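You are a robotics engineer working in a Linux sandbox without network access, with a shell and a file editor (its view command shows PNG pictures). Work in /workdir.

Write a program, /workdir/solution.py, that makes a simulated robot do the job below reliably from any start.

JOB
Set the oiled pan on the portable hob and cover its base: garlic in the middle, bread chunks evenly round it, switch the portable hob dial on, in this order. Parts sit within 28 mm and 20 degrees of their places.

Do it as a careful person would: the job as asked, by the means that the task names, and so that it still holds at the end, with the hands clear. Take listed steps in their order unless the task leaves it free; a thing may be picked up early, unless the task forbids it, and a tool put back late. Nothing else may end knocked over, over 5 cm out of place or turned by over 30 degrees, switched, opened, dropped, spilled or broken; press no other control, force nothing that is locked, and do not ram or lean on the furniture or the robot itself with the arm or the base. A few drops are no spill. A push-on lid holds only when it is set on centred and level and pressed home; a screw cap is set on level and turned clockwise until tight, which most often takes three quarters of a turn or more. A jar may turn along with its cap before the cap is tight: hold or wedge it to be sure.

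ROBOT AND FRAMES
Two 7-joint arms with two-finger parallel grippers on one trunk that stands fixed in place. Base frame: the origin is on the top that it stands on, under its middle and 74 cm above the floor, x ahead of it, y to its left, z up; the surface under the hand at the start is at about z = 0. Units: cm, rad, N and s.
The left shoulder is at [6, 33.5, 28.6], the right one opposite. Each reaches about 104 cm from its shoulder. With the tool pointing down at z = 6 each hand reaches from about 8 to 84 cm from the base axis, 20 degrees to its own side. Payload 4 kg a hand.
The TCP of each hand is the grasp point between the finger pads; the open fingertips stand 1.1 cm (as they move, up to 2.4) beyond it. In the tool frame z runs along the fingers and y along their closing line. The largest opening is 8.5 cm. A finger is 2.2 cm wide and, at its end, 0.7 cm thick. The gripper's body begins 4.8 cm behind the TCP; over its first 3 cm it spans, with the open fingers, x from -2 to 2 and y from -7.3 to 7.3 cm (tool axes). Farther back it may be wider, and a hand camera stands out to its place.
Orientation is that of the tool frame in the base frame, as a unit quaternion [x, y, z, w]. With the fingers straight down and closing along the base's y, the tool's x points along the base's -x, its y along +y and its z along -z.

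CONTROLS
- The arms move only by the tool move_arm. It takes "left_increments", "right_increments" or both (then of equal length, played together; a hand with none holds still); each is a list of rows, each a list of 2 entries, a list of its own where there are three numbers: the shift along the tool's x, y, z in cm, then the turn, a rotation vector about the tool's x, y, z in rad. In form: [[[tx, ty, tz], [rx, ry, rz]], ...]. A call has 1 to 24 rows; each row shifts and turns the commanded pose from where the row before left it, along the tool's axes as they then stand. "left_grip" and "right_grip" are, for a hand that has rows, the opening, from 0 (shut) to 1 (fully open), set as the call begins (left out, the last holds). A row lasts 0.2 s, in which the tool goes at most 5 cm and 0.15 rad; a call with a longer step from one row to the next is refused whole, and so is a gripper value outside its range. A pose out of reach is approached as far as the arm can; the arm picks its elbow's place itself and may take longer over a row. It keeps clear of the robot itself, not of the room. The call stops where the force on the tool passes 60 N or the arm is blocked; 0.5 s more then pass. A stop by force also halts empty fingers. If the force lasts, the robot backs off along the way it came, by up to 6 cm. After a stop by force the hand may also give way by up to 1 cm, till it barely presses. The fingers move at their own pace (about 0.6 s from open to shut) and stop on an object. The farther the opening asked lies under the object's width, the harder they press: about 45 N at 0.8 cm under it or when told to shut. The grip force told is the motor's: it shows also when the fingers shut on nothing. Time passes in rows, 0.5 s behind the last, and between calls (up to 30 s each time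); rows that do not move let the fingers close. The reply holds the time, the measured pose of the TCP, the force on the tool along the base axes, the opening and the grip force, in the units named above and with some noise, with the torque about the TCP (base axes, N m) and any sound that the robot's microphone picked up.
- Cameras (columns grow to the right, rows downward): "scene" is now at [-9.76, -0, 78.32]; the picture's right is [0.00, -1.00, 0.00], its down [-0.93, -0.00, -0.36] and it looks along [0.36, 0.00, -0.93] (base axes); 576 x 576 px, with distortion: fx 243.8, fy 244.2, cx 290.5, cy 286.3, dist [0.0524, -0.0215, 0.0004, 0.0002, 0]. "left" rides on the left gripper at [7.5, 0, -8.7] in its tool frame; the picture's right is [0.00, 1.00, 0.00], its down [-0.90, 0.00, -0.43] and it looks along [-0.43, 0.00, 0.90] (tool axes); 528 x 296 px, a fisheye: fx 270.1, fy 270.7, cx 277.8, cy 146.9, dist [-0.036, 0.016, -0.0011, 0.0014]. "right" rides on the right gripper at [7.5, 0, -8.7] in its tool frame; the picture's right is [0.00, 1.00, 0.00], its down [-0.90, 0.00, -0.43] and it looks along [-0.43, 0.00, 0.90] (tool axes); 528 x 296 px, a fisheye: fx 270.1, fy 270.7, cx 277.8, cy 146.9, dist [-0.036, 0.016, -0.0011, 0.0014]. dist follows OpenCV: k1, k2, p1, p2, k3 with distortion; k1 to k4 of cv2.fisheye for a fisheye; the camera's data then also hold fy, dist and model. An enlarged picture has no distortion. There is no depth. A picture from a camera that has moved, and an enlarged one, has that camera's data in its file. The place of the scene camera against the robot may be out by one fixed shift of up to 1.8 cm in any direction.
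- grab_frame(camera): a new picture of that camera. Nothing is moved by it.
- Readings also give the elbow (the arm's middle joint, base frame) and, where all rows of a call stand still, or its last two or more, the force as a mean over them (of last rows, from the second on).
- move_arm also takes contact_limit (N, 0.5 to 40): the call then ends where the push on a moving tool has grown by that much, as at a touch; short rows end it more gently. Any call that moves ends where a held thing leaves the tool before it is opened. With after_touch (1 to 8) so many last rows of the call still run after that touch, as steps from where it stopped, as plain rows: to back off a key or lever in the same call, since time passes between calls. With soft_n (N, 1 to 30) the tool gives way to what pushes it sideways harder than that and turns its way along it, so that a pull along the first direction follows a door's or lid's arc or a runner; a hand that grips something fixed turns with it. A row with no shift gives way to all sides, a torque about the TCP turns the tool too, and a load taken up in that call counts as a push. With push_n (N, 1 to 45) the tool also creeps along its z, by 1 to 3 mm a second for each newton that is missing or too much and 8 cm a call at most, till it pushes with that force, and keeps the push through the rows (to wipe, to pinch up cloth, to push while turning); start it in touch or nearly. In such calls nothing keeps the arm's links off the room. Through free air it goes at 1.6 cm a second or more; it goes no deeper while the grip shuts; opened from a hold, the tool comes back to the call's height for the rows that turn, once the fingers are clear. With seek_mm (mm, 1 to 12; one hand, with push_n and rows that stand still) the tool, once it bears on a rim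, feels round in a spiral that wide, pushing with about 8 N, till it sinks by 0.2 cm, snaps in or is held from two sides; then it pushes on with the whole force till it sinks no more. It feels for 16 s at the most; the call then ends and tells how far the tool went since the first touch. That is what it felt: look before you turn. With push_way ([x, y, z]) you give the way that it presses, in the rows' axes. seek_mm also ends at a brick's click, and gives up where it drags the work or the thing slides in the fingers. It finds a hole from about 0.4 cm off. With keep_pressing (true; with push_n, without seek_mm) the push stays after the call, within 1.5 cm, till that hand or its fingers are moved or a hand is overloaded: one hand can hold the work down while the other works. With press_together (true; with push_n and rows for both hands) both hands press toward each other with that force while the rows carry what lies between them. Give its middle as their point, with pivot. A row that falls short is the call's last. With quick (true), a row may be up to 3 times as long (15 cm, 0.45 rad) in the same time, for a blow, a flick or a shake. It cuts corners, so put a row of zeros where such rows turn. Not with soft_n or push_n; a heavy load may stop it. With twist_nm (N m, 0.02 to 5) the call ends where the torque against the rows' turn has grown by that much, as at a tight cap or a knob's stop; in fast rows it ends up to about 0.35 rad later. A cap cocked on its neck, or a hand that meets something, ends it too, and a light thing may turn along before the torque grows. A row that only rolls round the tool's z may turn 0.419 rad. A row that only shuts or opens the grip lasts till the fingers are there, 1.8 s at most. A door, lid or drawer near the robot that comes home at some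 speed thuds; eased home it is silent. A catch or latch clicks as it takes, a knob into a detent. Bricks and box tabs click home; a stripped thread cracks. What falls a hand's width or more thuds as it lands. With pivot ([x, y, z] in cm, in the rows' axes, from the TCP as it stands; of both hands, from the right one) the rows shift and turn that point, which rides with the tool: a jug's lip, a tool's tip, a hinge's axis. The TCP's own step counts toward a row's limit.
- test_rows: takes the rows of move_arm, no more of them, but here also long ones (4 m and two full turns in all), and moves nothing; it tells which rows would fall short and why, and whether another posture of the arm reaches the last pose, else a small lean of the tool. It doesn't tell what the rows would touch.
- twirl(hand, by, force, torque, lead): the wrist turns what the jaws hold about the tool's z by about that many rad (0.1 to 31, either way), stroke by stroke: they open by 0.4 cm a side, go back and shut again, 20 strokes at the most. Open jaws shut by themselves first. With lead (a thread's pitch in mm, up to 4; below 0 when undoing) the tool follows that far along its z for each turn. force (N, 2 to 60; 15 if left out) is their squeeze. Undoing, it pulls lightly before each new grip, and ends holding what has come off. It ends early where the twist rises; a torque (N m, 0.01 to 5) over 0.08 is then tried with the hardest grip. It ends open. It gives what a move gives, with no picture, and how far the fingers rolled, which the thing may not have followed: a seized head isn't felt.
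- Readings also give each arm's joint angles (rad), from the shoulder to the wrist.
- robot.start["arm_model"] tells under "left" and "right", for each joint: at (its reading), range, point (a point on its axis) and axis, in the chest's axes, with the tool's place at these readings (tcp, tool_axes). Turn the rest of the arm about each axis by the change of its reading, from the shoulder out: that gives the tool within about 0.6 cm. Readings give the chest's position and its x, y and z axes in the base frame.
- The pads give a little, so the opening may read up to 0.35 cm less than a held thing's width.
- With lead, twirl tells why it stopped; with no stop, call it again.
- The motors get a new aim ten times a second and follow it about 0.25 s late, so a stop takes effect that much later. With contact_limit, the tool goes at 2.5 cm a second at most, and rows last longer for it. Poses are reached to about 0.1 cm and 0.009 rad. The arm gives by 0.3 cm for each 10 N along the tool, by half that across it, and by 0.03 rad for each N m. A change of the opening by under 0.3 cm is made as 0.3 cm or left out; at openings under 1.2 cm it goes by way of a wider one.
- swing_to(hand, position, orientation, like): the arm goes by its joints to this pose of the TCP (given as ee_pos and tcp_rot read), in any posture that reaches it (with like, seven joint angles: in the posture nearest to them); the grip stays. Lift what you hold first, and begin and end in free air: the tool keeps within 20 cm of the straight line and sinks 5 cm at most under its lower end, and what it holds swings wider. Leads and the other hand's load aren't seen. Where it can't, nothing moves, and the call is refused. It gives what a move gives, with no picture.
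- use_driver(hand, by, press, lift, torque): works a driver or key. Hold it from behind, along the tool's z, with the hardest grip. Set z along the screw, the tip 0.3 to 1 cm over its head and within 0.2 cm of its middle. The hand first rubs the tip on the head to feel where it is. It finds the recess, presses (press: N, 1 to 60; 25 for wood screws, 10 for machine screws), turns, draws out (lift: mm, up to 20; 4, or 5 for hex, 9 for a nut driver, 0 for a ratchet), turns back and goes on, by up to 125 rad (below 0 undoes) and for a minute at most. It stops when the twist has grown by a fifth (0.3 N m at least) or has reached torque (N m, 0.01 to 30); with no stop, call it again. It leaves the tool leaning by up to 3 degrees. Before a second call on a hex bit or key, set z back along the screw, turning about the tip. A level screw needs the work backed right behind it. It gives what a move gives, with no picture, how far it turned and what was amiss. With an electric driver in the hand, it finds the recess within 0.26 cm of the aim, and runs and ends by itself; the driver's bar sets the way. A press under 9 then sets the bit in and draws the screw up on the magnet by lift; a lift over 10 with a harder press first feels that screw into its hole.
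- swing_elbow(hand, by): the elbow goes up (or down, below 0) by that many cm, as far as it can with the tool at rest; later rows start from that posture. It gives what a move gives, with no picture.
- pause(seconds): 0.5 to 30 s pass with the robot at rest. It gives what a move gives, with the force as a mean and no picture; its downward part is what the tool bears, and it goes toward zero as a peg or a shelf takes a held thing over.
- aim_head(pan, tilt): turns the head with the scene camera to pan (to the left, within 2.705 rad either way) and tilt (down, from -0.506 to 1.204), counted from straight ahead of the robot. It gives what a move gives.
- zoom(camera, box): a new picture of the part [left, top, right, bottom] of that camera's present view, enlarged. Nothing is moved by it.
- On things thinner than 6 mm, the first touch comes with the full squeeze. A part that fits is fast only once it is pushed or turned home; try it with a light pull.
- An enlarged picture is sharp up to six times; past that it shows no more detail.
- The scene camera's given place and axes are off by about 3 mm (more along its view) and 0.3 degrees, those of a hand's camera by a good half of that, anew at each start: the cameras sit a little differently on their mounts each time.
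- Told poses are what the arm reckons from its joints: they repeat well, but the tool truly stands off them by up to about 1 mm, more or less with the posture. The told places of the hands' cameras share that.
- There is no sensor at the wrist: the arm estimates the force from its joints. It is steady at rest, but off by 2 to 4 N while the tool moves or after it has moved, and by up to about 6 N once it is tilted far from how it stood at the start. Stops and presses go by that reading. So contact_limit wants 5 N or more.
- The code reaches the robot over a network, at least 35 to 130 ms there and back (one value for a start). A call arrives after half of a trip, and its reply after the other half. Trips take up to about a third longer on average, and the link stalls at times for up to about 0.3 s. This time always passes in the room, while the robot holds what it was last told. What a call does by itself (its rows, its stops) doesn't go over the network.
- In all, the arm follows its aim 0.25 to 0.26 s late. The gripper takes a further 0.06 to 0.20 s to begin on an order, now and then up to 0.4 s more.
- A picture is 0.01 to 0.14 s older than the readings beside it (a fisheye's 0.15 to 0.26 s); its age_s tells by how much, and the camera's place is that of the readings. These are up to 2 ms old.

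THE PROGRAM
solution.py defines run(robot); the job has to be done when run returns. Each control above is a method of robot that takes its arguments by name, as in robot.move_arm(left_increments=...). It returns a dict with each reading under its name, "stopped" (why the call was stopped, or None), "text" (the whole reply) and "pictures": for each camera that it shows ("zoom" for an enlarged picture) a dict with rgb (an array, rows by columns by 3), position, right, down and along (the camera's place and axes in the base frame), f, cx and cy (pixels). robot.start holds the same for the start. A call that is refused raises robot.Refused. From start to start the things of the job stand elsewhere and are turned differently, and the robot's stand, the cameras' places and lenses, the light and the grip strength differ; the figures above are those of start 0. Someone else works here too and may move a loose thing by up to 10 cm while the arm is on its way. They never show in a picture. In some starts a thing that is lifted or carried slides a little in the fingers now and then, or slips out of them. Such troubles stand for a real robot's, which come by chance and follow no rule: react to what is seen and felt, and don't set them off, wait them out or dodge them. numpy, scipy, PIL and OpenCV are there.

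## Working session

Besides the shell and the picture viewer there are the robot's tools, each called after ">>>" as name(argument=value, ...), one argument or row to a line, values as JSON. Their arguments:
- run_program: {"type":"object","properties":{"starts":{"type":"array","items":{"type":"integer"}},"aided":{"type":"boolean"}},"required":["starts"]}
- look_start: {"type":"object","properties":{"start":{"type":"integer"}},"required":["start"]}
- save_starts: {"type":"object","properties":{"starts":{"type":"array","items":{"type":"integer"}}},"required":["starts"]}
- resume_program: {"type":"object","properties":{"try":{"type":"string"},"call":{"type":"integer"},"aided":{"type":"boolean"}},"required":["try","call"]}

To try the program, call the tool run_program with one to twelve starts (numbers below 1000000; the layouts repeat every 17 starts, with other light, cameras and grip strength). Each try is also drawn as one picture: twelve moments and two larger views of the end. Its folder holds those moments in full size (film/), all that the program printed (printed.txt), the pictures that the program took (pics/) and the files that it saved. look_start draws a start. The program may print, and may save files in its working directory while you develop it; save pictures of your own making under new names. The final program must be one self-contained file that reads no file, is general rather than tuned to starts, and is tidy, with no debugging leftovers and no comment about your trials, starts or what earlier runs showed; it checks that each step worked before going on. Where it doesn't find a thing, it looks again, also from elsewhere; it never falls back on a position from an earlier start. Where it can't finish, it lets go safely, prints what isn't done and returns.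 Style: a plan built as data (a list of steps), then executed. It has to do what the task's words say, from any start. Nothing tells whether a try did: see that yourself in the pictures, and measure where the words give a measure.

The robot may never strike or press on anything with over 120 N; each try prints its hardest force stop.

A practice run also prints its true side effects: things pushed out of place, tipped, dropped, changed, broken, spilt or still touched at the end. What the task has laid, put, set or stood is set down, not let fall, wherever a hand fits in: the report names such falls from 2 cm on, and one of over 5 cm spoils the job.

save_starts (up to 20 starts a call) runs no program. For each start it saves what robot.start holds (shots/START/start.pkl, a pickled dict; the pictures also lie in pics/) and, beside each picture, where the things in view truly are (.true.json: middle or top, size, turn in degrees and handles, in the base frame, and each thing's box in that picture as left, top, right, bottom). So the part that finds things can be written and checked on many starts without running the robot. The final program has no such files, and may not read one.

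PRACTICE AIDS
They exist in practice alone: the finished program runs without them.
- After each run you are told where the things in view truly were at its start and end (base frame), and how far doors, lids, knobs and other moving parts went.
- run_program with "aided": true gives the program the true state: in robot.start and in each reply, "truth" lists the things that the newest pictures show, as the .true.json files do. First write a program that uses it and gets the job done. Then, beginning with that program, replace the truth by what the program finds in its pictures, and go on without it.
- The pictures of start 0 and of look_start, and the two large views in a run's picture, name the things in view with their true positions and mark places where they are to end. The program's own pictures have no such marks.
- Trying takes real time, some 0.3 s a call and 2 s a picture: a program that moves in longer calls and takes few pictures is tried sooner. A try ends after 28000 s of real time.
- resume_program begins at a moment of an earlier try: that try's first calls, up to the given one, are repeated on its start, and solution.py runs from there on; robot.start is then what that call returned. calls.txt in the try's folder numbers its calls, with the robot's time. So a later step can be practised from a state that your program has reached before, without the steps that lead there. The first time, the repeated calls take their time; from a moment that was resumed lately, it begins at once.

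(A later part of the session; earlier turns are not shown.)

View /workdir/dev/v.png

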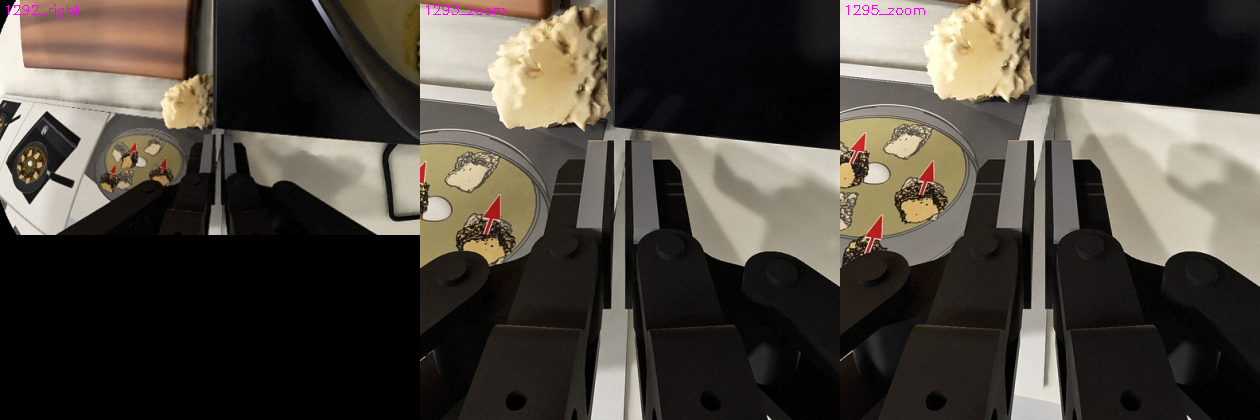

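```bash
cd /workdir && cmp solution.py dev/final_v2.py && echo same && cat dev/p7_room.py
```

```text
same


# ------------------------------------------------------------------ the room, and ways to move things in it

APPROACH, LIFT, STEEPEST_GRIP = 8.0, 5.0, 1.35
FINGER_GAPS = {0.7: 0.0, 0.35: 0.8}
RELEASE_GAP, LEAST_ROOM = 0.15, 0.15
SURFACE_TRUST = 0.15
PAN_BALLS = np.array([(*(radius * heading(turn))[:2], z, size) for turn in turns(24)
                      for radius, z, size in ((OIL_RADIUS, 0.4, 0.4), (RIM_RADIUS, RIM_HEIGHT, 0.1))]
                     + [(*point, HANDLE_RADIUS) for point in np.linspace(*HANDLE, 7)])


@dataclass(eq=False)
class Part:
    kind: Kind
    frame: np.ndarray


@dataclass(eq=False)
class Move:
    """How a part is gripped (the tool's pose in its frame, the width, the fingers' gap) and where it is put."""
    part: Part
    grip: np.ndarray
    width: float
    gap: float
    goal: np.ndarray
    cost: float
    lifted: bool = True


def overlaps(part, others):
    """Whether the core of a part lies within any of some others."""
    core = carry(part.frame, np.vstack([0.6 * part.kind.corners, [0, 0, 0]]))
    return any(other.kind.solid(other.frame)(core).min() < PART_GIVE for other in others)


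def most_convincing(candidates, wanted, least):
    """Of pairs (part, merit), the best parts that can all be there at once, and of each kind no more than are wanted."""
    parts = []
    for part, merit in sorted(candidates, key=lambda pair: -pair[1]):
        if (merit > least and sum(other.kind is part.kind for other in parts) < wanted[part.kind]
                and not overlaps(part, parts) and not any(overlaps(other, [part]) for other in parts)):
            parts.append(part)
    return parts


def pan_solid(frame):
    back = inv(frame)

    def distance(points):
        local = carry(back, points)
        section = np.stack([length(local[..., :2]), local[..., 2]], -1)
        wall = off_segment(section, (OIL_RADIUS + 0.2, PAN_FLOOR), (RIM_RADIUS - 0.15, RIM_HEIGHT)) - 0.15
        base = beyond(section - (OIL_RADIUS, PAN_FLOOR - SURFACE_TRUST))
        return np.min([wall, base, off_segment(local, *HANDLE) - HANDLE_RADIUS], axis=0)
    return distance


class Room:
    """Where things stand, as far as they have been seen."""

    def __init__(self, arms):
        self.arms, self.parts = arms, []
        self.hob = self.pan = self.board = self.leaflet = None
        self.left_edge = None
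        self.failed_grips, self.vacant_spots = [], []

    def note_pan(self, frame):
        """The room is taken to be bare no farther to the left than the pan or the left arm have been seen to reach."""
        self.pan = frame
        reach = carry(frame, PAN_BALLS[:, :3])[:, 1].max() + 4
        self.left_edge = max(self.left_edge or self.arms[0].shoulder[1] + 18, reach)

    def solids(self, arm, without=None, carried=()):
        """All that this arm must keep off."""
        found = [lambda points: points[..., 2] + SURFACE_TRUST, column(np.zeros(3), 6, 10), column(np.zeros(3), 4, 90)]
        found += [column(other.foot, 6, other.shoulder[2] + 6) for other in self.arms]
        found += [other.solid() for other in self.arms if other is not arm]
        if self.hob is not None:
            found += [block(self.hob, *HOB_CORNERS), column(self.dial, DIAL_RADIUS, self.dial[2])]
        if self.board is not None:
            found.append(block(self.board, (-BOARD_HALF, -BOARD_HALF, -BOARD_TOP), (BOARD_HALF, BOARD_HALF, -SURFACE_TRUST)))
        if self.leaflet is not None:
            found.append(block(self.leaflet, (-0.2, -LEAFLET_HALF - 2.5, -3), (8, LEAFLET_HALF + 2.5, LEAFLET_LENGTH)))
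        if self.pan is not None:
            found.append(lambda points: self.left_edge - points[..., 1])
            found += [pan_solid(self.pan)] if without is not self.pan else []
        return found + [part.kind.solid(part.frame) for part in self.parts if part is not without and part not in carried]

    @property
    def dial(self):
        return carry(self.hob, DIAL[None])[0]

    def in_pan(self, point):
        return self.pan is not None and length(point[:2] - self.pan[:2, 3]) < RIM_RADIUS

    def levels_at(self, point, margin=1.0, pan=True):
        """The heights of the surfaces on which something at this point may stand."""
        if pan and self.in_pan(point):
            return [self.pan[2, 3] + PAN_FLOOR]
        offs = {level: off[0] for level, off in self.off_tops(point[None]).items()}
        return [level for level, off in offs.items() if off < margin] + ([0.0] if min(offs.values()) > -margin else [])

    def off_tops(self, points):
        """How far points lie outside the outlines of the hob and the board, under the heights of their tops."""
        tops = {HOB_TOP: (self.hob, *HOB_CORNERS), BOARD_TOP: (self.board, [-BOARD_HALF] * 2, [BOARD_HALF] * 2)}
        return {level: block(frame, (*low[:2], -99), (*high[:2], 99))(points)
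                for level, (frame, low, high) in tops.items() if frame is not None}

    def could_hold(self, point):
        """Whether a part could lie here: not far above a surface, and not on the dial or in the leaflet's print."""
        behind = (-0.5, -LEAFLET_HALF - 2, -9), (40, LEAFLET_HALF + 2, 40)
        in_print = self.leaflet is not None and block(self.leaflet, *behind)(point[None])[0] < 0
        in_robot = min(length((point - foot)[:2]) for foot in (np.zeros(3), *(arm.foot for arm in self.arms))) < 6
        return (not in_print and not in_robot and length(point - self.dial) > 2.5
                and any(0 < point[2] - level < 4.5 for level in self.levels_at(point, 2.5)))

    def places_under(self, picture, pixel, height):
        """The points at a height above some surface that a pixel may show."""
        levels = {0.0, BOARD_TOP, HOB_TOP} | ({self.pan[2, 3] + PAN_FLOOR} if self.pan is not None else set())
        points = {level: picture.ground(pixel, level + height) for level in sorted(levels)}
        return [point for level, point in points.items() if level in self.levels_at(point) and self.could_hold(point)]

    def covers(self, point):
        """The outlines of things that can hide a part at this point, or be taken for a piece of it."""
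        (x0, y0, _), (x1, y1, _) = HOB_CORNERS
        neighbours = [part for part in self.parts if 2.4 < length(part.frame[:3, 3] - point) < 7.5]
        found = [carry(part.frame, part.kind.corners) for part in neighbours]
        if point[2] < HOB_TOP:
            found.append(carry(self.hob, lattice(np.linspace(x0, x1, 9), np.linspace(y0, y1, 9)).reshape(-1, 3)))
        if self.pan is not None and not self.in_pan(point):
            found.append(carry(self.pan, RIM_RADIUS * heading(turns(24)) + RIM_HEIGHT * UP))
        return found

    def crowding(self, arm, part, feet):
        """How ill each point suits a part: for want of room, or as it lies near the trunk or the table's edge."""
        balls = np.array([(*(radius * heading(turn))[:2], height, 0) for turn in turns(12)
                          for radius, height in ((0, 1), (3, 1), (6, 2.5), (9, 2.5), (12, 2.5))])
        gaps = np.array([clearance(self.solids(arm, part), pose(feet), ball[None]) for ball in balls])
        outlying = np.min(list(self.off_tops(feet).values()), axis=0)
        return (100 * (np.clip(1 - gaps, 0, 2).T / (2 + length(balls[:, :2])) ** 2).sum(1)
                + 0.2 * abs(length(feet - arm.shoulder * [1, 1, 0]) - 36) + np.maximum(18 - feet[:, 0], 0)
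                + 2 * np.maximum(outlying, 0) + 20 * np.maximum(outlying - 9, 0))

    def free_spot(self, arm, part):
        """A level place with room round it, where the arm is at ease."""
        points = lattice(np.arange(17, 56, 1.5), np.arange(-54, 0, 1.5)).reshape(-1, 3)
        levels = [self.levels_at(point, 4.0) for point in points]
        points = np.array([point + level[0] * UP for point, level in zip(points, levels) if level in ([0.0], [BOARD_TOP])])
        return points[self.crowding(arm, part, points).argmin()]

    def next_view(self, arm, part, distance, pictures):
        """A tool pose near the present one from which a part is in plain sight, and from another side than before."""
        point, solids = part.frame[:3, 3], self.solids(arm, part)
        tools = np.array([arm.aimed_at(point, distance, yaw, pitch)
                          for yaw in turns(18) for pitch in (0.25, -0.05, -0.35, -0.65, 0.55, 0.8)])
        ways = ((tools @ arm.mount)[:, :3, 3] - point) / distance
        lines = as_balls(ways[:, None] * np.arange(2.5, 20, 1.0)[:, None])
        costs = (2 * np.maximum(2.0 - clearance(solids, pose(point), lines), 0) + np.arccos(np.minimum(ways[:, 2], 1))
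                 + 0.15 * np.abs(arm.angles(tools) - arm.angles(arm.pose)).sum(1))
        for picture in pictures:
            costs += 6 * np.maximum(0.55 - length(ways - (picture.eye - point) / distance), 0)
        usable = arm.reaches(tools[:, None]) & (clearance(solids, tools, hand_balls(arm.opening)) > 2)
        if not usable.any():
            raise Trouble(f"the camera cannot get near a {part.kind.name}")
        return tools[usable][costs[usable].argmin()]

    def access(self, arm, part, tools, widths, gap, least=LEAST_ROOM):
        """How cramped the hand is at each tool pose and on its ways to and from it; infinite where it cannot be."""
        solids, balls = self.solids(arm, part), hand_balls(widths, gap)
        ways = np.stack([backed(tools, back) for back in (APPROACH, 4, 1.4, 0.5, 0)]
                        + [raised(tools, up) for up in (2, LIFT)], 1)
        room = np.where(arm.reaches(ways), 1.0, -1.0)
        for way in (4, 2, 3, 5, 1, 6, 0):
            able = room > least
            room[able] = np.minimum(room[able], clearance(solids, ways[able, way], balls[able]))
        return np.where(room > least, 6 * np.maximum(0.65 - room, 0) ** 2 + np.maximum(0.65 - room, 0), np.inf)

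    def grip_costs(self, frame, grips):
        """The drawbacks of each grip on a part at a pose: its own, its slant, and how often one like it has failed."""
        picks = frame @ grips.poses
        failures = sum((length((picks - failed)[:, :3, 3]) < 2) & (abs(picks[:, :3, 1] @ failed[:3, 1]) > 0.93)
                       for failed in self.failed_grips)
        return grips.costs + slant_cost(picks) + (5.0 ** failures - 1) / 2

    def forget_failed_grips(self):
        """The latest grip has worked, so those that failed near it no longer count."""
        self.failed_grips = [tool for tool in self.failed_grips if apart(tool, self.failed_grips[-1])[0] > 4]

    def best_move(self, arm, part, grips, rests, spots, limit):
        """The least awkward move under a cost limit, or None. Each grip puts the part at its rest on one of the spots."""
        picks, puts = part.frame @ grips.poses, rests @ grips.poses
        costs = self.grip_costs(part.frame, grips) + slant_cost(puts) + lean_cost(rests)
        order, best = np.argsort(costs)[:np.sum(costs < limit)], None
        for batch, (gap, dearer) in product(np.array_split(order, len(order) // 300 + 1), FINGER_GAPS.items()):
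            batch = batch[costs[batch] + dearer < limit]
            picked = costs[batch] + dearer + self.access(arm, part, picks[batch], grips.widths[batch], gap)
            for spot in spots:
                batch, picked = batch[picked < limit], picked[picked < limit] + 0.1
                total = picked + self.access(arm, part, spot @ puts[batch], grips.widths[batch], RELEASE_GAP)
                if len(total) and total.min() < limit:
                    i, limit = batch[total.argmin()], total.min()
                    best = Move(part, grips.poses[i], grips.widths[i], gap, spot @ rests[i], limit)
        return best

    def move_to(self, arm, part, goal, limit):
        """A move that sets the part level on its goal, or just beside it where the neighbours crowd that."""
        spots = goal @ pose([(0, 0, 0), (0, 0.25, 0), (0, -0.25, 0), (-0.5, 0, 0), (0, 0.6, 0), (0, -0.6, 0)])
        corners, grips = as_balls(part.kind.corners), part.kind.firm
        free = clearance(self.solids(arm, part), raised(spots, 0.4), corners) > PART_GIVE
        return self.best_move(arm, part, grips, np.tile(np.eye(4), (len(grips.poses), 1, 1)), spots[free], limit)

    def awkwardness(self, arm, part, frame):
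        """The drawback of the best plain grip from above that a part would allow at a pose."""
        grips = part.kind.firm
        costs = self.grip_costs(frame, grips)
        plain = np.argsort(costs)[:300]
        cramped = self.access(arm, part, frame @ grips.poses[plain], grips.widths[plain], max(FINGER_GAPS))
        return min((costs[plain] + cramped).min(), 8)

    def choose(self, arm, parts, goal, crowded):
        """The part to take to a goal next. Those that a plain upright grip suits are saved for the crowded places."""
        def hindrance(part):
            grips = part.kind.firm
            plain = (tilt_of(grips.poses) > np.pi - 0.1) & (abs(grips.poses[:, 1, 1]) > 0.99)
            cramped = self.access(arm, part, part.frame @ grips.poses[plain], grips.widths[plain], max(FINGER_GAPS))
            return min(cramped.min(), 9) + 9 * tilt_of(part.frame)

        parts = sorted(parts, key=hindrance)
        for part in parts if crowded else parts[::-1]:
            if len(parts) == 1 or self.move_to(arm, part, goal, 3.5):
                return part
        return next((part for part in parts if self.move_aside(arm, part, goal, part.kind.firm)), parts[0])

    def spots_before(self, arm, part, goal):
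        """Frames on a free spot, first those from which the wrist need hardly turn to take the part on to its goal."""
        spot = self.free_spot(arm, part)
        swings = [np.arctan2(*(point - arm.shoulder)[1::-1]) for point in (spot, goal[:3, 3])]
        return upright(spot, yaw_of(goal) + swings[0] - swings[1] + np.radians([0, 45, -45, 90, -90, 135, -135, 180]))

    def move_aside(self, arm, part, goal, grips, limit=35.0):
        """A move to a free spot that leaves the part as near upright as one of the grips can."""
        return self.best_move(arm, part, grips, most_upright(part.kind, grips), self.spots_before(arm, part, goal), limit)

    def ways_out(self, arm, part, share):
        """Straight ways along its surface on which that share of a part gets to more room, with their drawbacks."""
        whole, core = (as_balls(carry(raised(part.frame, 0.3), size * part.kind.corners)) for size in (1, share))
        lowest = carry(part.frame, part.kind.corners)[:, 2].min()
        level = min(self.levels_at(part.frame[:3, 3], 2), key=lambda level: abs(level - lowest))
        foot, solids, found = part.frame[:3, 3] * [1, 1, 0] + level * UP, self.solids(arm, part), []
        here = 0.3 * self.crowding(arm, part, foot[None])[0] + self.awkwardness(arm, part, part.frame)
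        for yaw in [*(yaw_of(self.hob) + turns(16)), *(yaw_of(self.board) + turns(4) if self.board is not None else [])]:
            shifts = np.outer(np.arange(29), heading(yaw))
            rubs, gaps = (np.minimum.accumulate(clearance(solids, pose(shifts), balls)) for balls in (whole, core))
            costs = 0.3 * self.crowding(arm, part, foot + shifts) + 0.1 * length(shifts) - 5 * np.minimum(rubs, 0)
            ends = [end for end in np.argsort(costs) if end > 3 and gaps[end] > min(gaps[0], 0) - 0.05
                    and self.levels_at(foot + shifts[end], 2) == [level]]
            found += [(pose(shifts[:end + 1]), costs[end] + self.awkwardness(arm, part, pose(shifts[end]) @ part.frame))
                      for end in ends[:1]]
        return sorted(((way, cost) for way, cost in found if cost < here - 1), key=lambda pair: pair[1])

    def passes(self, arm, part, tools, width, least):
        """Whether the hand has room all along a way, and to leave it at its end."""
        return (arm.reaches(tools) and clearance(self.solids(arm, part), tools, hand_balls(width)).min() > least
                and self.access(arm, part, tools[-1:], [width], RELEASE_GAP, least)[0] < np.inf)

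    def drag(self, arm, part, grips):
        """A move that draws a hemmed-in part along its surface into the open."""
        picks, holds = part.frame @ grips.poses, []
        for gap, dearer in FINGER_GAPS.items():
            costs = self.grip_costs(part.frame, grips) + dearer + self.access(arm, part, picks, grips.widths, gap)
            holds += [(i, gap, costs[i]) for i in np.argsort(costs)[:40] if costs[i] < np.inf]
        pairs = product(holds, self.ways_out(arm, part, 1.0) if holds else [])
        for (i, gap, cost), (way, _) in sorted(pairs, key=lambda pair: pair[0][2] + pair[1][1]):
            if self.passes(arm, part, way @ picks[i], grips.widths[i], LEAST_ROOM):
                return Move(part, grips.poses[i], grips.widths[i], gap, way[-1] @ part.frame, cost, lifted=False)
        return None

    def push(self, arm, part):
        """A move that pushes a part into the open with shut fingers. It can turn, so only its core must pass."""
        solids, seeds = self.solids(arm, part), tips_from_above(part.frame[:3, 3], 3000, (-1.3, -1.3, -1), (1.3, 1.3, 1.3))
        for way, _ in self.ways_out(arm, part, 0.5):
            def merits(tips):
                pushes = part.kind.pushes(part.frame, tips, way[1, :3, 3])
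                tools = pose(np.linspace(0, way[-1, :3, 3], 4))[:, None] @ part.frame @ pushes.poses
                gaps = clearance(solids, tools, hand_balls(SHUT)).min(0)
                return -self.grip_costs(part.frame, pushes) - 8 * np.maximum(0.5 - gaps, 0) - 30 * np.maximum(0.2 - gaps, 0)

            tips, scores = polished(merits, seeds[np.argsort(-merits(seeds))[:10]], [0.2, 0.2, 0.2, 0.1, 0.1, 0.15])
            pushes = part.kind.pushes(part.frame, tips[np.argsort(-scores)], way[1, :3, 3])
            for grip, cost in zip(pushes.poses, pushes.costs):
                tools = way @ part.frame @ grip
                if (cost < 8 and self.access(arm, part, tools[:1], [SHUT], 0, 0)[0] < np.inf
                        and self.passes(arm, part, tools, SHUT, 0)):
                    return Move(part, grip, SHUT, 0, way[-1] @ part.frame, cost, lifted=False)
        return None

    def move_nearer(self, arm, part, goal):
        """A move after which a part is easier to take to its goal: by a firm grip if one has room and can right it."""
        firm = self.move_aside(arm, part, goal, part.kind.firm)
        if firm and tilt_of(firm.goal) < 0.6 and firm.cost < 12:
            return firm
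        pinches = part.kind.pinches(part.frame)
        across = pinches.where(pinches.widths < part.kind.widest + 0.2)
        if firm:
            return self.move_aside(arm, part, goal, across, firm.cost - 2) or firm
        would_topple = 0.15 < tilt_of(part.frame) < 1.1
        return (would_topple and self.move_aside(arm, part, goal, across, 7.5) or self.drag(arm, part, across)
                or self.move_aside(arm, part, goal, across) or self.push(arm, part) or self.drag(arm, part, pinches))

    def blocker(self, arm, part, goal):
        """A chunk without which a part could be moved, found by thinking the nearest ones away in turn; or None."""
        chunks, room = [other for other in self.parts if other is not part and other.kind.name == Chunk.name], copy(self)
        for chunk in sorted(chunks, key=lambda chunk: apart(chunk.frame, part.frame)[0])[:4]:
            room.parts = [other for other in room.parts if other is not chunk]
            if room.move_nearer(arm, part, goal):
                return chunk
        return None

    def pan_move(self, arm, goal):
        """A grip on the pan's rim, and a path that takes the pan to its goal, turning it as far as one grip can."""
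        solids, hand = self.solids(arm, self.pan), hand_balls(0.4, 1.3)
        around = self.solids(arm, self.pan, [part for part in self.parts if self.in_pan(part.frame[:3, 3])])
        height, turn = max(goal[2, 3], self.pan[2, 3]) + 2.6, wrapped(yaw_of(goal) - yaw_of(self.pan))
        lifted = raised(self.pan, height - self.pan[2, 3])
        ways = [turn, turn - np.sign(turn) * 2 * np.pi, 0.7 * turn, 0.4 * turn, 0, -0.4 * turn]
        sides = sorted(turns(24)[2:-1], key=lambda side: abs(abs(wrapped(side)) - 0.7))
        for way, side, flip, lateness in product(ways, sides, (0, np.pi), (1, 2.5, 0.4)):
            grip = (spin(2, side) @ pose((RIM_RADIUS - 0.1, 0, RIM_HEIGHT)) @ spin(1, WALL_LEAN)
                    @ downward((0, 0, -0.8), np.pi / 2 + flip))
            shares = eased(int(max(apart(self.pan, goal)[0] / 1.6, abs(way) / 0.06)) + 4)
            places = lifted[:3, 3] + np.outer(shares, goal[:3, 3] - lifted[:3, 3]) * [1, 1, 0]
            turned = np.interp(shares, [0, lateness / (1 + lateness), 1], [0, 1 / (1 + lateness), 1])
            level = upright(places, yaw_of(self.pan) + way * turned)
            end = raised(level[-1], goal[2, 3] - height)
            tools = np.array([backed(self.pan @ grip, APPROACH), self.pan @ grip, lifted @ grip, *(level @ grip),
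                              end @ grip, backed(end @ grip, APPROACH)])
            if (arm.reaches(tools) and clearance(solids, tools[:2], hand).min() > 0.4
                    and clearance(around, tools, hand).min() > 0.4
                    and clearance(around, np.array([*level, raised(end, 0.5)]), PAN_BALLS).min() > 0.4):
                return grip, line(self.pan, lifted, 1.2) + list(level)
        raise Trouble("no grip on the pan's rim can take it to the hob")


def slant_cost(tools):
    slants = np.pi - tilt_of(tools)
    return np.where(slants < STEEPEST_GRIP, 1.2 * slants ** 2, np.inf)


def lean_cost(rests):
    """The drawback of letting go of a part that leans: from far enough over it may not right itself."""
    return np.interp(tilt_of(rests), [0, 0.3, 0.7, np.pi], [0, 0.9, 4, 21])


def most_upright(kind, grips):
    """For each grip, the part's pose on the plane z = 0 that leans least while the hand stays off that plane."""
    axes = np.cross(grips.poses[:, :3, 2], -UP) + [1e-6, 0, 0]
    axes /= length(axes)[:, None]
    rests, left = np.tile(spin(0, np.pi), (len(axes), 1, 1)), np.arange(len(axes))
    for lean in np.radians(np.arange(0, 170, 8)):
        frames = pose(np.zeros((len(left), 3)), Rotation.from_rotvec(lean * axes[left]).as_matrix())
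        frames = raised(frames, -(frames[:, 2, :3] @ kind.corners.T).min(1))
        tools, balls = frames @ grips.poses[left], hand_balls(grips.widths[left], RELEASE_GAP)
        heights = (balls[..., :3] @ tools[:, 2, :3, None])[..., 0] + tools[:, 2, 3:] - 1.25 * balls[..., 3]
        fits = heights.min(1) > 0.1
        rests[left[fits]], left = frames[fits], left[~fits]
        if not len(left):
            break
    return rests
```

```bash
cd /workdir && cat dev/p6_parts.py && cat dev/k2.py && cat dev/build.sh
```

```text
# ------------------------------------------------------------------ the two kinds of part

FINEST_PIXEL = 0.05
PART_GIVE, PUSH_RUN_UP = 0.25, 1.2


@dataclass
class Grips:
    """Tool poses in a part's frame, each with the part's width between the pads and with its drawback."""
    poses: np.ndarray
    widths: np.ndarray
    costs: np.ndarray

    def where(self, chosen):
        return Grips(self.poses[chosen], self.widths[chosen], self.costs[chosen])


def tips_from_above(point, count, low, high):
    """Poses of the fingertips, turned and leaning at random, and shifted from a point within bounds."""
    random = np.random.default_rng(0)
    leans = Rotation.from_rotvec(random.normal(0, 0.35, (count, 3)) * [1, 1, 0]).as_matrix()
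    turned = pose(np.tile(point, (count, 1)), leans) @ downward((0, 0, 0), random.uniform(-np.pi, np.pi, count))
    return turned @ pose(random.uniform(low, high, (count, 3)))


class Kind:
    """A kind of part: its hull, the turns at which it commonly rests, and the grips that hold it."""
    rests = [np.eye(4)]

    def __init__(self, corners):
        hull, random = ConvexHull(corners), np.random.default_rng(0)
        self.corners, self.planes = corners, hull.equations
        self.stand, self.radius = -corners[:, 2].min(), length(corners).max()
        shares = random.dirichlet([0.5] * 3, 700 // len(hull.simplices))
        self.skin = np.vstack([corners, *(shares @ corners[hull.simplices])])
        shallow = [(grip, width, cost + 1.5) for grip, width, cost in self.grips_on(np.maximum(corners, [-9, -9, -0.5]))
                   if grip[2, 2] < -0.7 and self.stand > 1]
        self.firm = Grips(*map(np.array, zip(*self.grips_on(corners), *shallow)))

    def grips_on(self, corners):
        """Grips whose pads meet opposite corners of a hull, across it rather than from tip to tip."""
        for yaw, roll in product(turns(24), np.radians(np.arange(-75, 91, 15))):
            axes = spin(2, yaw) @ spin(0, roll)
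            local = corners @ axes[:3, :3]
            weights = np.exp(np.outer([-1, 1], local[:, 1]) / 0.12)
            touches = weights @ local / weights.sum(1, keepdims=True)
            touches[:, 1] = local[:, 1].min(), local[:, 1].max()
            width, middle = np.ptp(local[:, 1]), touches.mean(0)
            skew = length(np.diff(touches[:, ::2], axis=0)[0]) / width
            if skew > self.most_skew or width > self.widest:
                continue
            for pitch, depth, aside in product(turns(24), (0.35, 0.6, 0.9, 1.3), (-0.45, 0, 0.45)):
                grip = axes @ pose(middle) @ spin(1, pitch) @ pose((aside, 0, depth - fingertip(width - 0.3)))
                yield grip, width, 4 * skew + 0.4 * length(middle) + 1.2 * max(0.9 - depth, 0) + 0.6 * abs(aside)

    def pinches(self, frame):
        """Grips from above on a part as it lies, found by trial: where it is hemmed in, a corner may have to do."""
        tips = inv(frame) @ tips_from_above(frame[:3, 3], 24000, (-1, 0, -0.5), (1, 0, 1.3))
        middles, widths, costs = np.hstack([self.between_pads(batch) for batch in np.split(tips, 24)])
        grips = tips @ pose(np.stack([0 * widths, middles, -fingertip(np.maximum(widths - 0.3, 0))], -1))
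        return Grips(grips, widths, costs).where(costs < 3.5)

    def between_pads(self, tips):
        """For fingertips at many poses: the middle and width of what the pads would hold, and how slippery that is."""
        local = carry(inv(tips), self.skin)
        outside = np.maximum(abs(local[..., 0]) - PAD_HALF_WIDTH, local[..., 2])
        outer, under, inner = (np.array([np.where(outside < margin, side * local[..., 1], -9) for side in (-1, 1)])
                               for margin in (0.25, 0, -0.35))
        weights = np.exp(under / 0.12)
        touches = np.einsum("snp,npk->snk", weights / weights.sum(-1, keepdims=True), local[..., ::2])
        (left, right), taper = outer.max(-1), (outer.max(-1) - inner.max(-1)).max(0) / 0.6
        skew = length(touches[0] - touches[1]) / np.maximum(left + right, 1)
        off_centre = length(touches.mean(0) - inv(tips)[:, [0, 2], 3])
        return np.array([(right - left) / 2, left + right, 4 * skew + 4 * taper + 0.5 * off_centre])

    def pushes(self, frame, tips, way):
        """Shut fingertips at many poses, moved along a way to just behind a part; a glancing touch is their drawback."""
        skin = carry(frame, self.skin)
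        local, ahead = carry(inv(tips), skin), way @ tips[:, :3, :3]

        def meetings(margin):
            half = np.array([PAD_HALF_WIDTH, SHUT / 2 + PAD_THICKNESS, PAD_LENGTH]) - margin
            bounds = np.array([local + PAD_LENGTH * UP + side * half for side in (-1, 1)]) / ahead[:, None]
            enter, leave = bounds.min(0).max(-1), bounds.max(0).min(-1)
            return np.where(enter < leave, enter, 9 + 9 * margin)

        light, firm = meetings(0), meetings(0.25)
        weights = np.exp(-light / 0.15)
        touches = weights @ skin / weights.sum(1, keepdims=True) - frame[:3, 3]
        off_centre = abs(touches @ np.cross(way, UP)) + np.maximum(touches[:, 2], 0)
        costs = 4 * (firm.min(1) - light.min(1)) - 1 + 3 * off_centre
        tools = pose(np.outer(light.min(1) - PUSH_RUN_UP, way)) @ backed(tips, fingertip(SHUT))
        return Grips(inv(frame) @ tools, np.full(len(tools), SHUT), costs)

    def solid(self, frame):
        planes = self.planes @ inv(frame)

        def distance(points):
            result = length(points - frame[:3, 3]) - self.radius
            close = result < 1.5
            result[close] = np.maximum(result[close], (points[close] @ planes[:, :3].T + planes[:, 3]).max(-1))
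            return result + PART_GIVE
        return distance


class Chunk(Kind):
    """Bread is known by its crumb and crust, pixel by pixel."""
    name, steepest, convincing, clearly_better = "bread chunk", np.pi / 2, 0.65, 1.06
    most_skew, widest, squeeze = 0.42, 4.3, 0.8

    def __init__(self):
        super().__init__(CHUNK_HULL)

    def evidence(self, rgb, white, visible):
        """Glare and deep shade within the bread look like specks of background; they count for nothing."""
        other, crumb, crust, cut = np.moveaxis(bread_shares(rgb, white), -1, 0)
        other = cv2.morphologyEx(other, cv2.MORPH_OPEN, cv2.getStructuringElement(cv2.MORPH_ELLIPSE, (21, 21)))
        gains = other + crumb + crust + cut, crumb + cut / 2 - other, crust - crumb - cut / 2, (cut - crumb) / 2
        return [row_sums(gain * visible) for gain in gains]

    def agreement(self, evidence, project, pixel):
        """How much of the picture each pose explains, and how much it could explain at best."""
        rim = outline(project(self.corners))
        most, total = (enclosed(sums, rim)[0] for sums in evidence[:2])
        for sums, face in zip(evidence[2:], (CHUNK_CRUST, CHUNK_CUT)):
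            gain, area = enclosed(sums, project(face))
            total += gain * (area > 0)
        return total * pixel ** 2 / 14, most * pixel ** 2 / 14

    def likely_pixels(self, rgb, white, pixel):
        return peaks(blurred(1 - bread_shares(rgb, white)[..., 0], 1.0 / pixel), 1.4 / pixel, 0.35, 14)


class Clove(Kind):
    """Garlic is as pale as the table, so it is known by its outline and by the brown stain on its root."""
    rests = [np.eye(4), spin(1, 0.2) @ spin(0, 2.67), spin(1, -0.12) @ spin(0, -2.49)]
    name, steepest, convincing, clearly_better = "garlic clove", 0.6, 0.8, 1.22
    most_skew, widest, squeeze = 0.7, 2.6, 1.0

    def __init__(self):
        super().__init__(np.array([[x, y + wide * np.cos(turn), max(z + high * np.sin(turn), CLOVE_FLAT)]
                                   for x, y, z, wide, high in CLOVE_SECTIONS for turn in turns(12)]))

    def evidence(self, rgb, white, visible):
        return (row_sums(visible), row_sums(unlike_garlic(rgb, white) * visible), edge_field(rgb) * visible[..., None],
                blurred(tones(rgb, white)[..., 0], 2))

    def agreement(self, evidence, project, pixel):
        """How much of the picture each pose explains, and how much it could explain at best."""
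        rim = outline(project(self.corners))
        (seen, area), (unlike, _) = (enclosed(sums, rim) for sums in evidence[:2])
        root, middle = cv2.remap(evidence[3], project(CLOVE_ROOT_AND_MIDDLE).astype(np.float32), None, cv2.INTER_LINEAR).T
        stain = np.interp(root - middle, [0.03, 0.12, 0.3, 0.4], [0, 0.15, 0.15, 0])
        return edge_support(evidence[2], rim) + stain - unlike / area, seen / area

    def likely_pixels(self, rgb, white, pixel):
        field, half = edge_field(rgb), int(2 / pixel)
        best = np.zeros(rgb.shape[:2], np.float32)
        for yaw in turns(36):
            rim = outline(carry(spin(2, yaw), self.corners)[None, :, :2] * [1, -1] / pixel)[0]
            edges = np.roll(rim, -1, 0) - rim
            doubled = 2 * np.arctan2(edges[:, 1], edges[:, 0])
            kernel = np.zeros((2 * half + 1, 2 * half + 1, 2), np.float32)
            np.add.at(kernel, tuple(np.rint(rim + edges / 2 + half).astype(int).T[::-1]),
                      heading(doubled)[:, :2] * length(edges)[:, None] / length(edges).sum())
            best = np.maximum(best, sum(cv2.filter2D(field[..., i], -1, kernel[..., i]) for i in range(2)))
        return peaks(best - blurred(unlike_garlic(rgb, white), 0.5 / pixel), 1.5 / pixel, 0.25, 3)


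class Sight:
    """What one picture tells about the pose of a part near a point. Pixels on the covers tell nothing."""

    def __init__(self, kind, picture, white, near, covers=()):
        self.kind, self.picture = kind, picture.around(near, kind.radius + 2.5, FINEST_PIXEL)
        self.pixel = 1 / self.picture.scale_at(near)
        visible = np.ones(self.picture.rgb.shape[:2], np.uint8)
        for cover in covers:
            shown = cover[(cover - picture.eye) @ picture.axes[2] > 3]
            if len(shown) > 2:
                cv2.fillConvexPoly(visible, cv2.convexHull(self.picture.pixels(shown).astype(np.int32)), 0)
        self.evidence = kind.evidence(self.picture.rgb, white, visible.astype(np.float32))

    def agreement(self, frames):
        return self.kind.agreement(self.evidence, lambda points: self.picture.pixels(carry(frames, points)), self.pixel)


def explained(sights, frames):
    return np.mean([sight.agreement(frames)[0] for sight in sights], axis=0)


def quality(sights, frame):
    """The share of what is in view of a part that looks as it should at this pose."""
    total, most = np.sum([sight.agreement(frame[None]) for sight in sights], axis=0)[:, 0]
    return total / max(most, 0.4 * len(sights))


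def fit_part(kind, sights, near, levels):
    """The pose of a part near a point: at rest on one of the levels, unless another pose is clearly better."""
    def best_of(seeds, keep, spread):
        seeds = seeds[np.argsort(-explained(sights, seeds))[:keep]]
        tried, scores = polished(lambda frames: explained(sights, frames), seeds, spread)
        return tried[scores.argmax()], scores.max()

    random, count = np.random.default_rng(0), 3000
    places = near + random.normal(0, 0.35, (count, 3))
    angles = random.uniform(-1, 1, (count, 3)) * (np.pi, kind.steepest, np.pi)
    level = raised(upright(places * [1, 1, 0], angles[:, 0]), kind.stand + random.choice(levels, count))
    fits = [best_of(level @ rest, 6, [0.2, 0.2, 0.05, 0, 0, 0.15]) for rest in kind.rests]
    resting, resting_score = max(fits, key=lambda fit: fit[1])
    tumbled = pose(places, Rotation.from_euler("ZYX", angles).as_matrix())
    free, free_score = best_of(np.array([resting, *tumbled]), 17, [0.22] * 6)
    return free if free_score > resting_score * kind.clearly_better and tilt_of(free) > 0.12 else resting


def refit_part(sights, frame, spread):
    """A known pose, corrected by no more than the pictures call for."""
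    def score(frames):
        shift, turn = length(frames[:, :3, 3] - frame[:3, 3]), 3 - np.einsum("nij,ij->n", frames[:, :3, :3], frame[:3, :3])
        return explained(sights, frames) - 0.03 * shift - 0.08 * np.sqrt(np.abs(turn))

    tried, scores = polished(score, np.array([frame] * 6), spread)
    return tried[scores.argmax()]
__name__='x'
exec(open('/workdir/dev/t9.py').read())
D=pickle.load(open('/workdir/dev/k1.pkl','rb'))
c,r=setup(4); r.hob,r.board,r.leaflet=D['hob'],D['board'],D['leaf']; r.note_pan(W['pan']); r.note_pan(r.hob@spin(2,HANDLE_HEADING)); c.park(c.left)
K=c.kinds['bread chunk']; arm=c.right
names='table trunk mast footL footR armL hob dial board leaflet edge pan'.split()
for F in D['F']:
    p=Part(K,F); r.parts=[p]; S=r.solids(arm,p); P=K.pinches(F); pr('pinches',len(P.costs),'across',(P.widths<4.5).sum())
    T=F@P.poses
    for gap in (.35,.15):
        G=np.array([clearance([s],T,hand_balls(P.widths,gap)) for s in S]); ok=arm.reaches(T[:,None]); g=np.where(ok,G.min(0),-9)
        for i in np.argsort(-g)[:4]: pr(f' gap {gap} room {g[i]:.2f} by {names[G[:,i].argmin()]} cost {P.costs[i]:.1f} w {P.widths[i]:.2f} slant {np.degrees(np.pi-tilt_of(T[i])):.0f} close {T[i,:3,1].round(2)} tip {(T[i]@[0,0,fingertip(P.widths[i]),1])[:3].round(1)}')
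    pr('ways 1',[(w[-1,:3,3].round(),round(k,1)) for w,k in r.ways_out(arm,p,1.)],'ways .5',[(w[-1,:3,3].round(),round(k,1)) for w,k in r.ways_out(arm,p,.5)])
    m=r.move_nearer(arm,p,c.goal_of(PLACES[8])); pr(m and (m.cost,m.width,m.lifted))
cd /workdir/dev; cat head.py p0_sizes.py p3_shapes.py p1_geom.py p2_arm.py p4_fit.py p5_scene.py p6_parts.py p7_room.py p8_job.py $(for x in "$@"; do echo $x.py; done) > ../solution.py; python -m py_compile ../solution.py && wc -l ../solution.py
```

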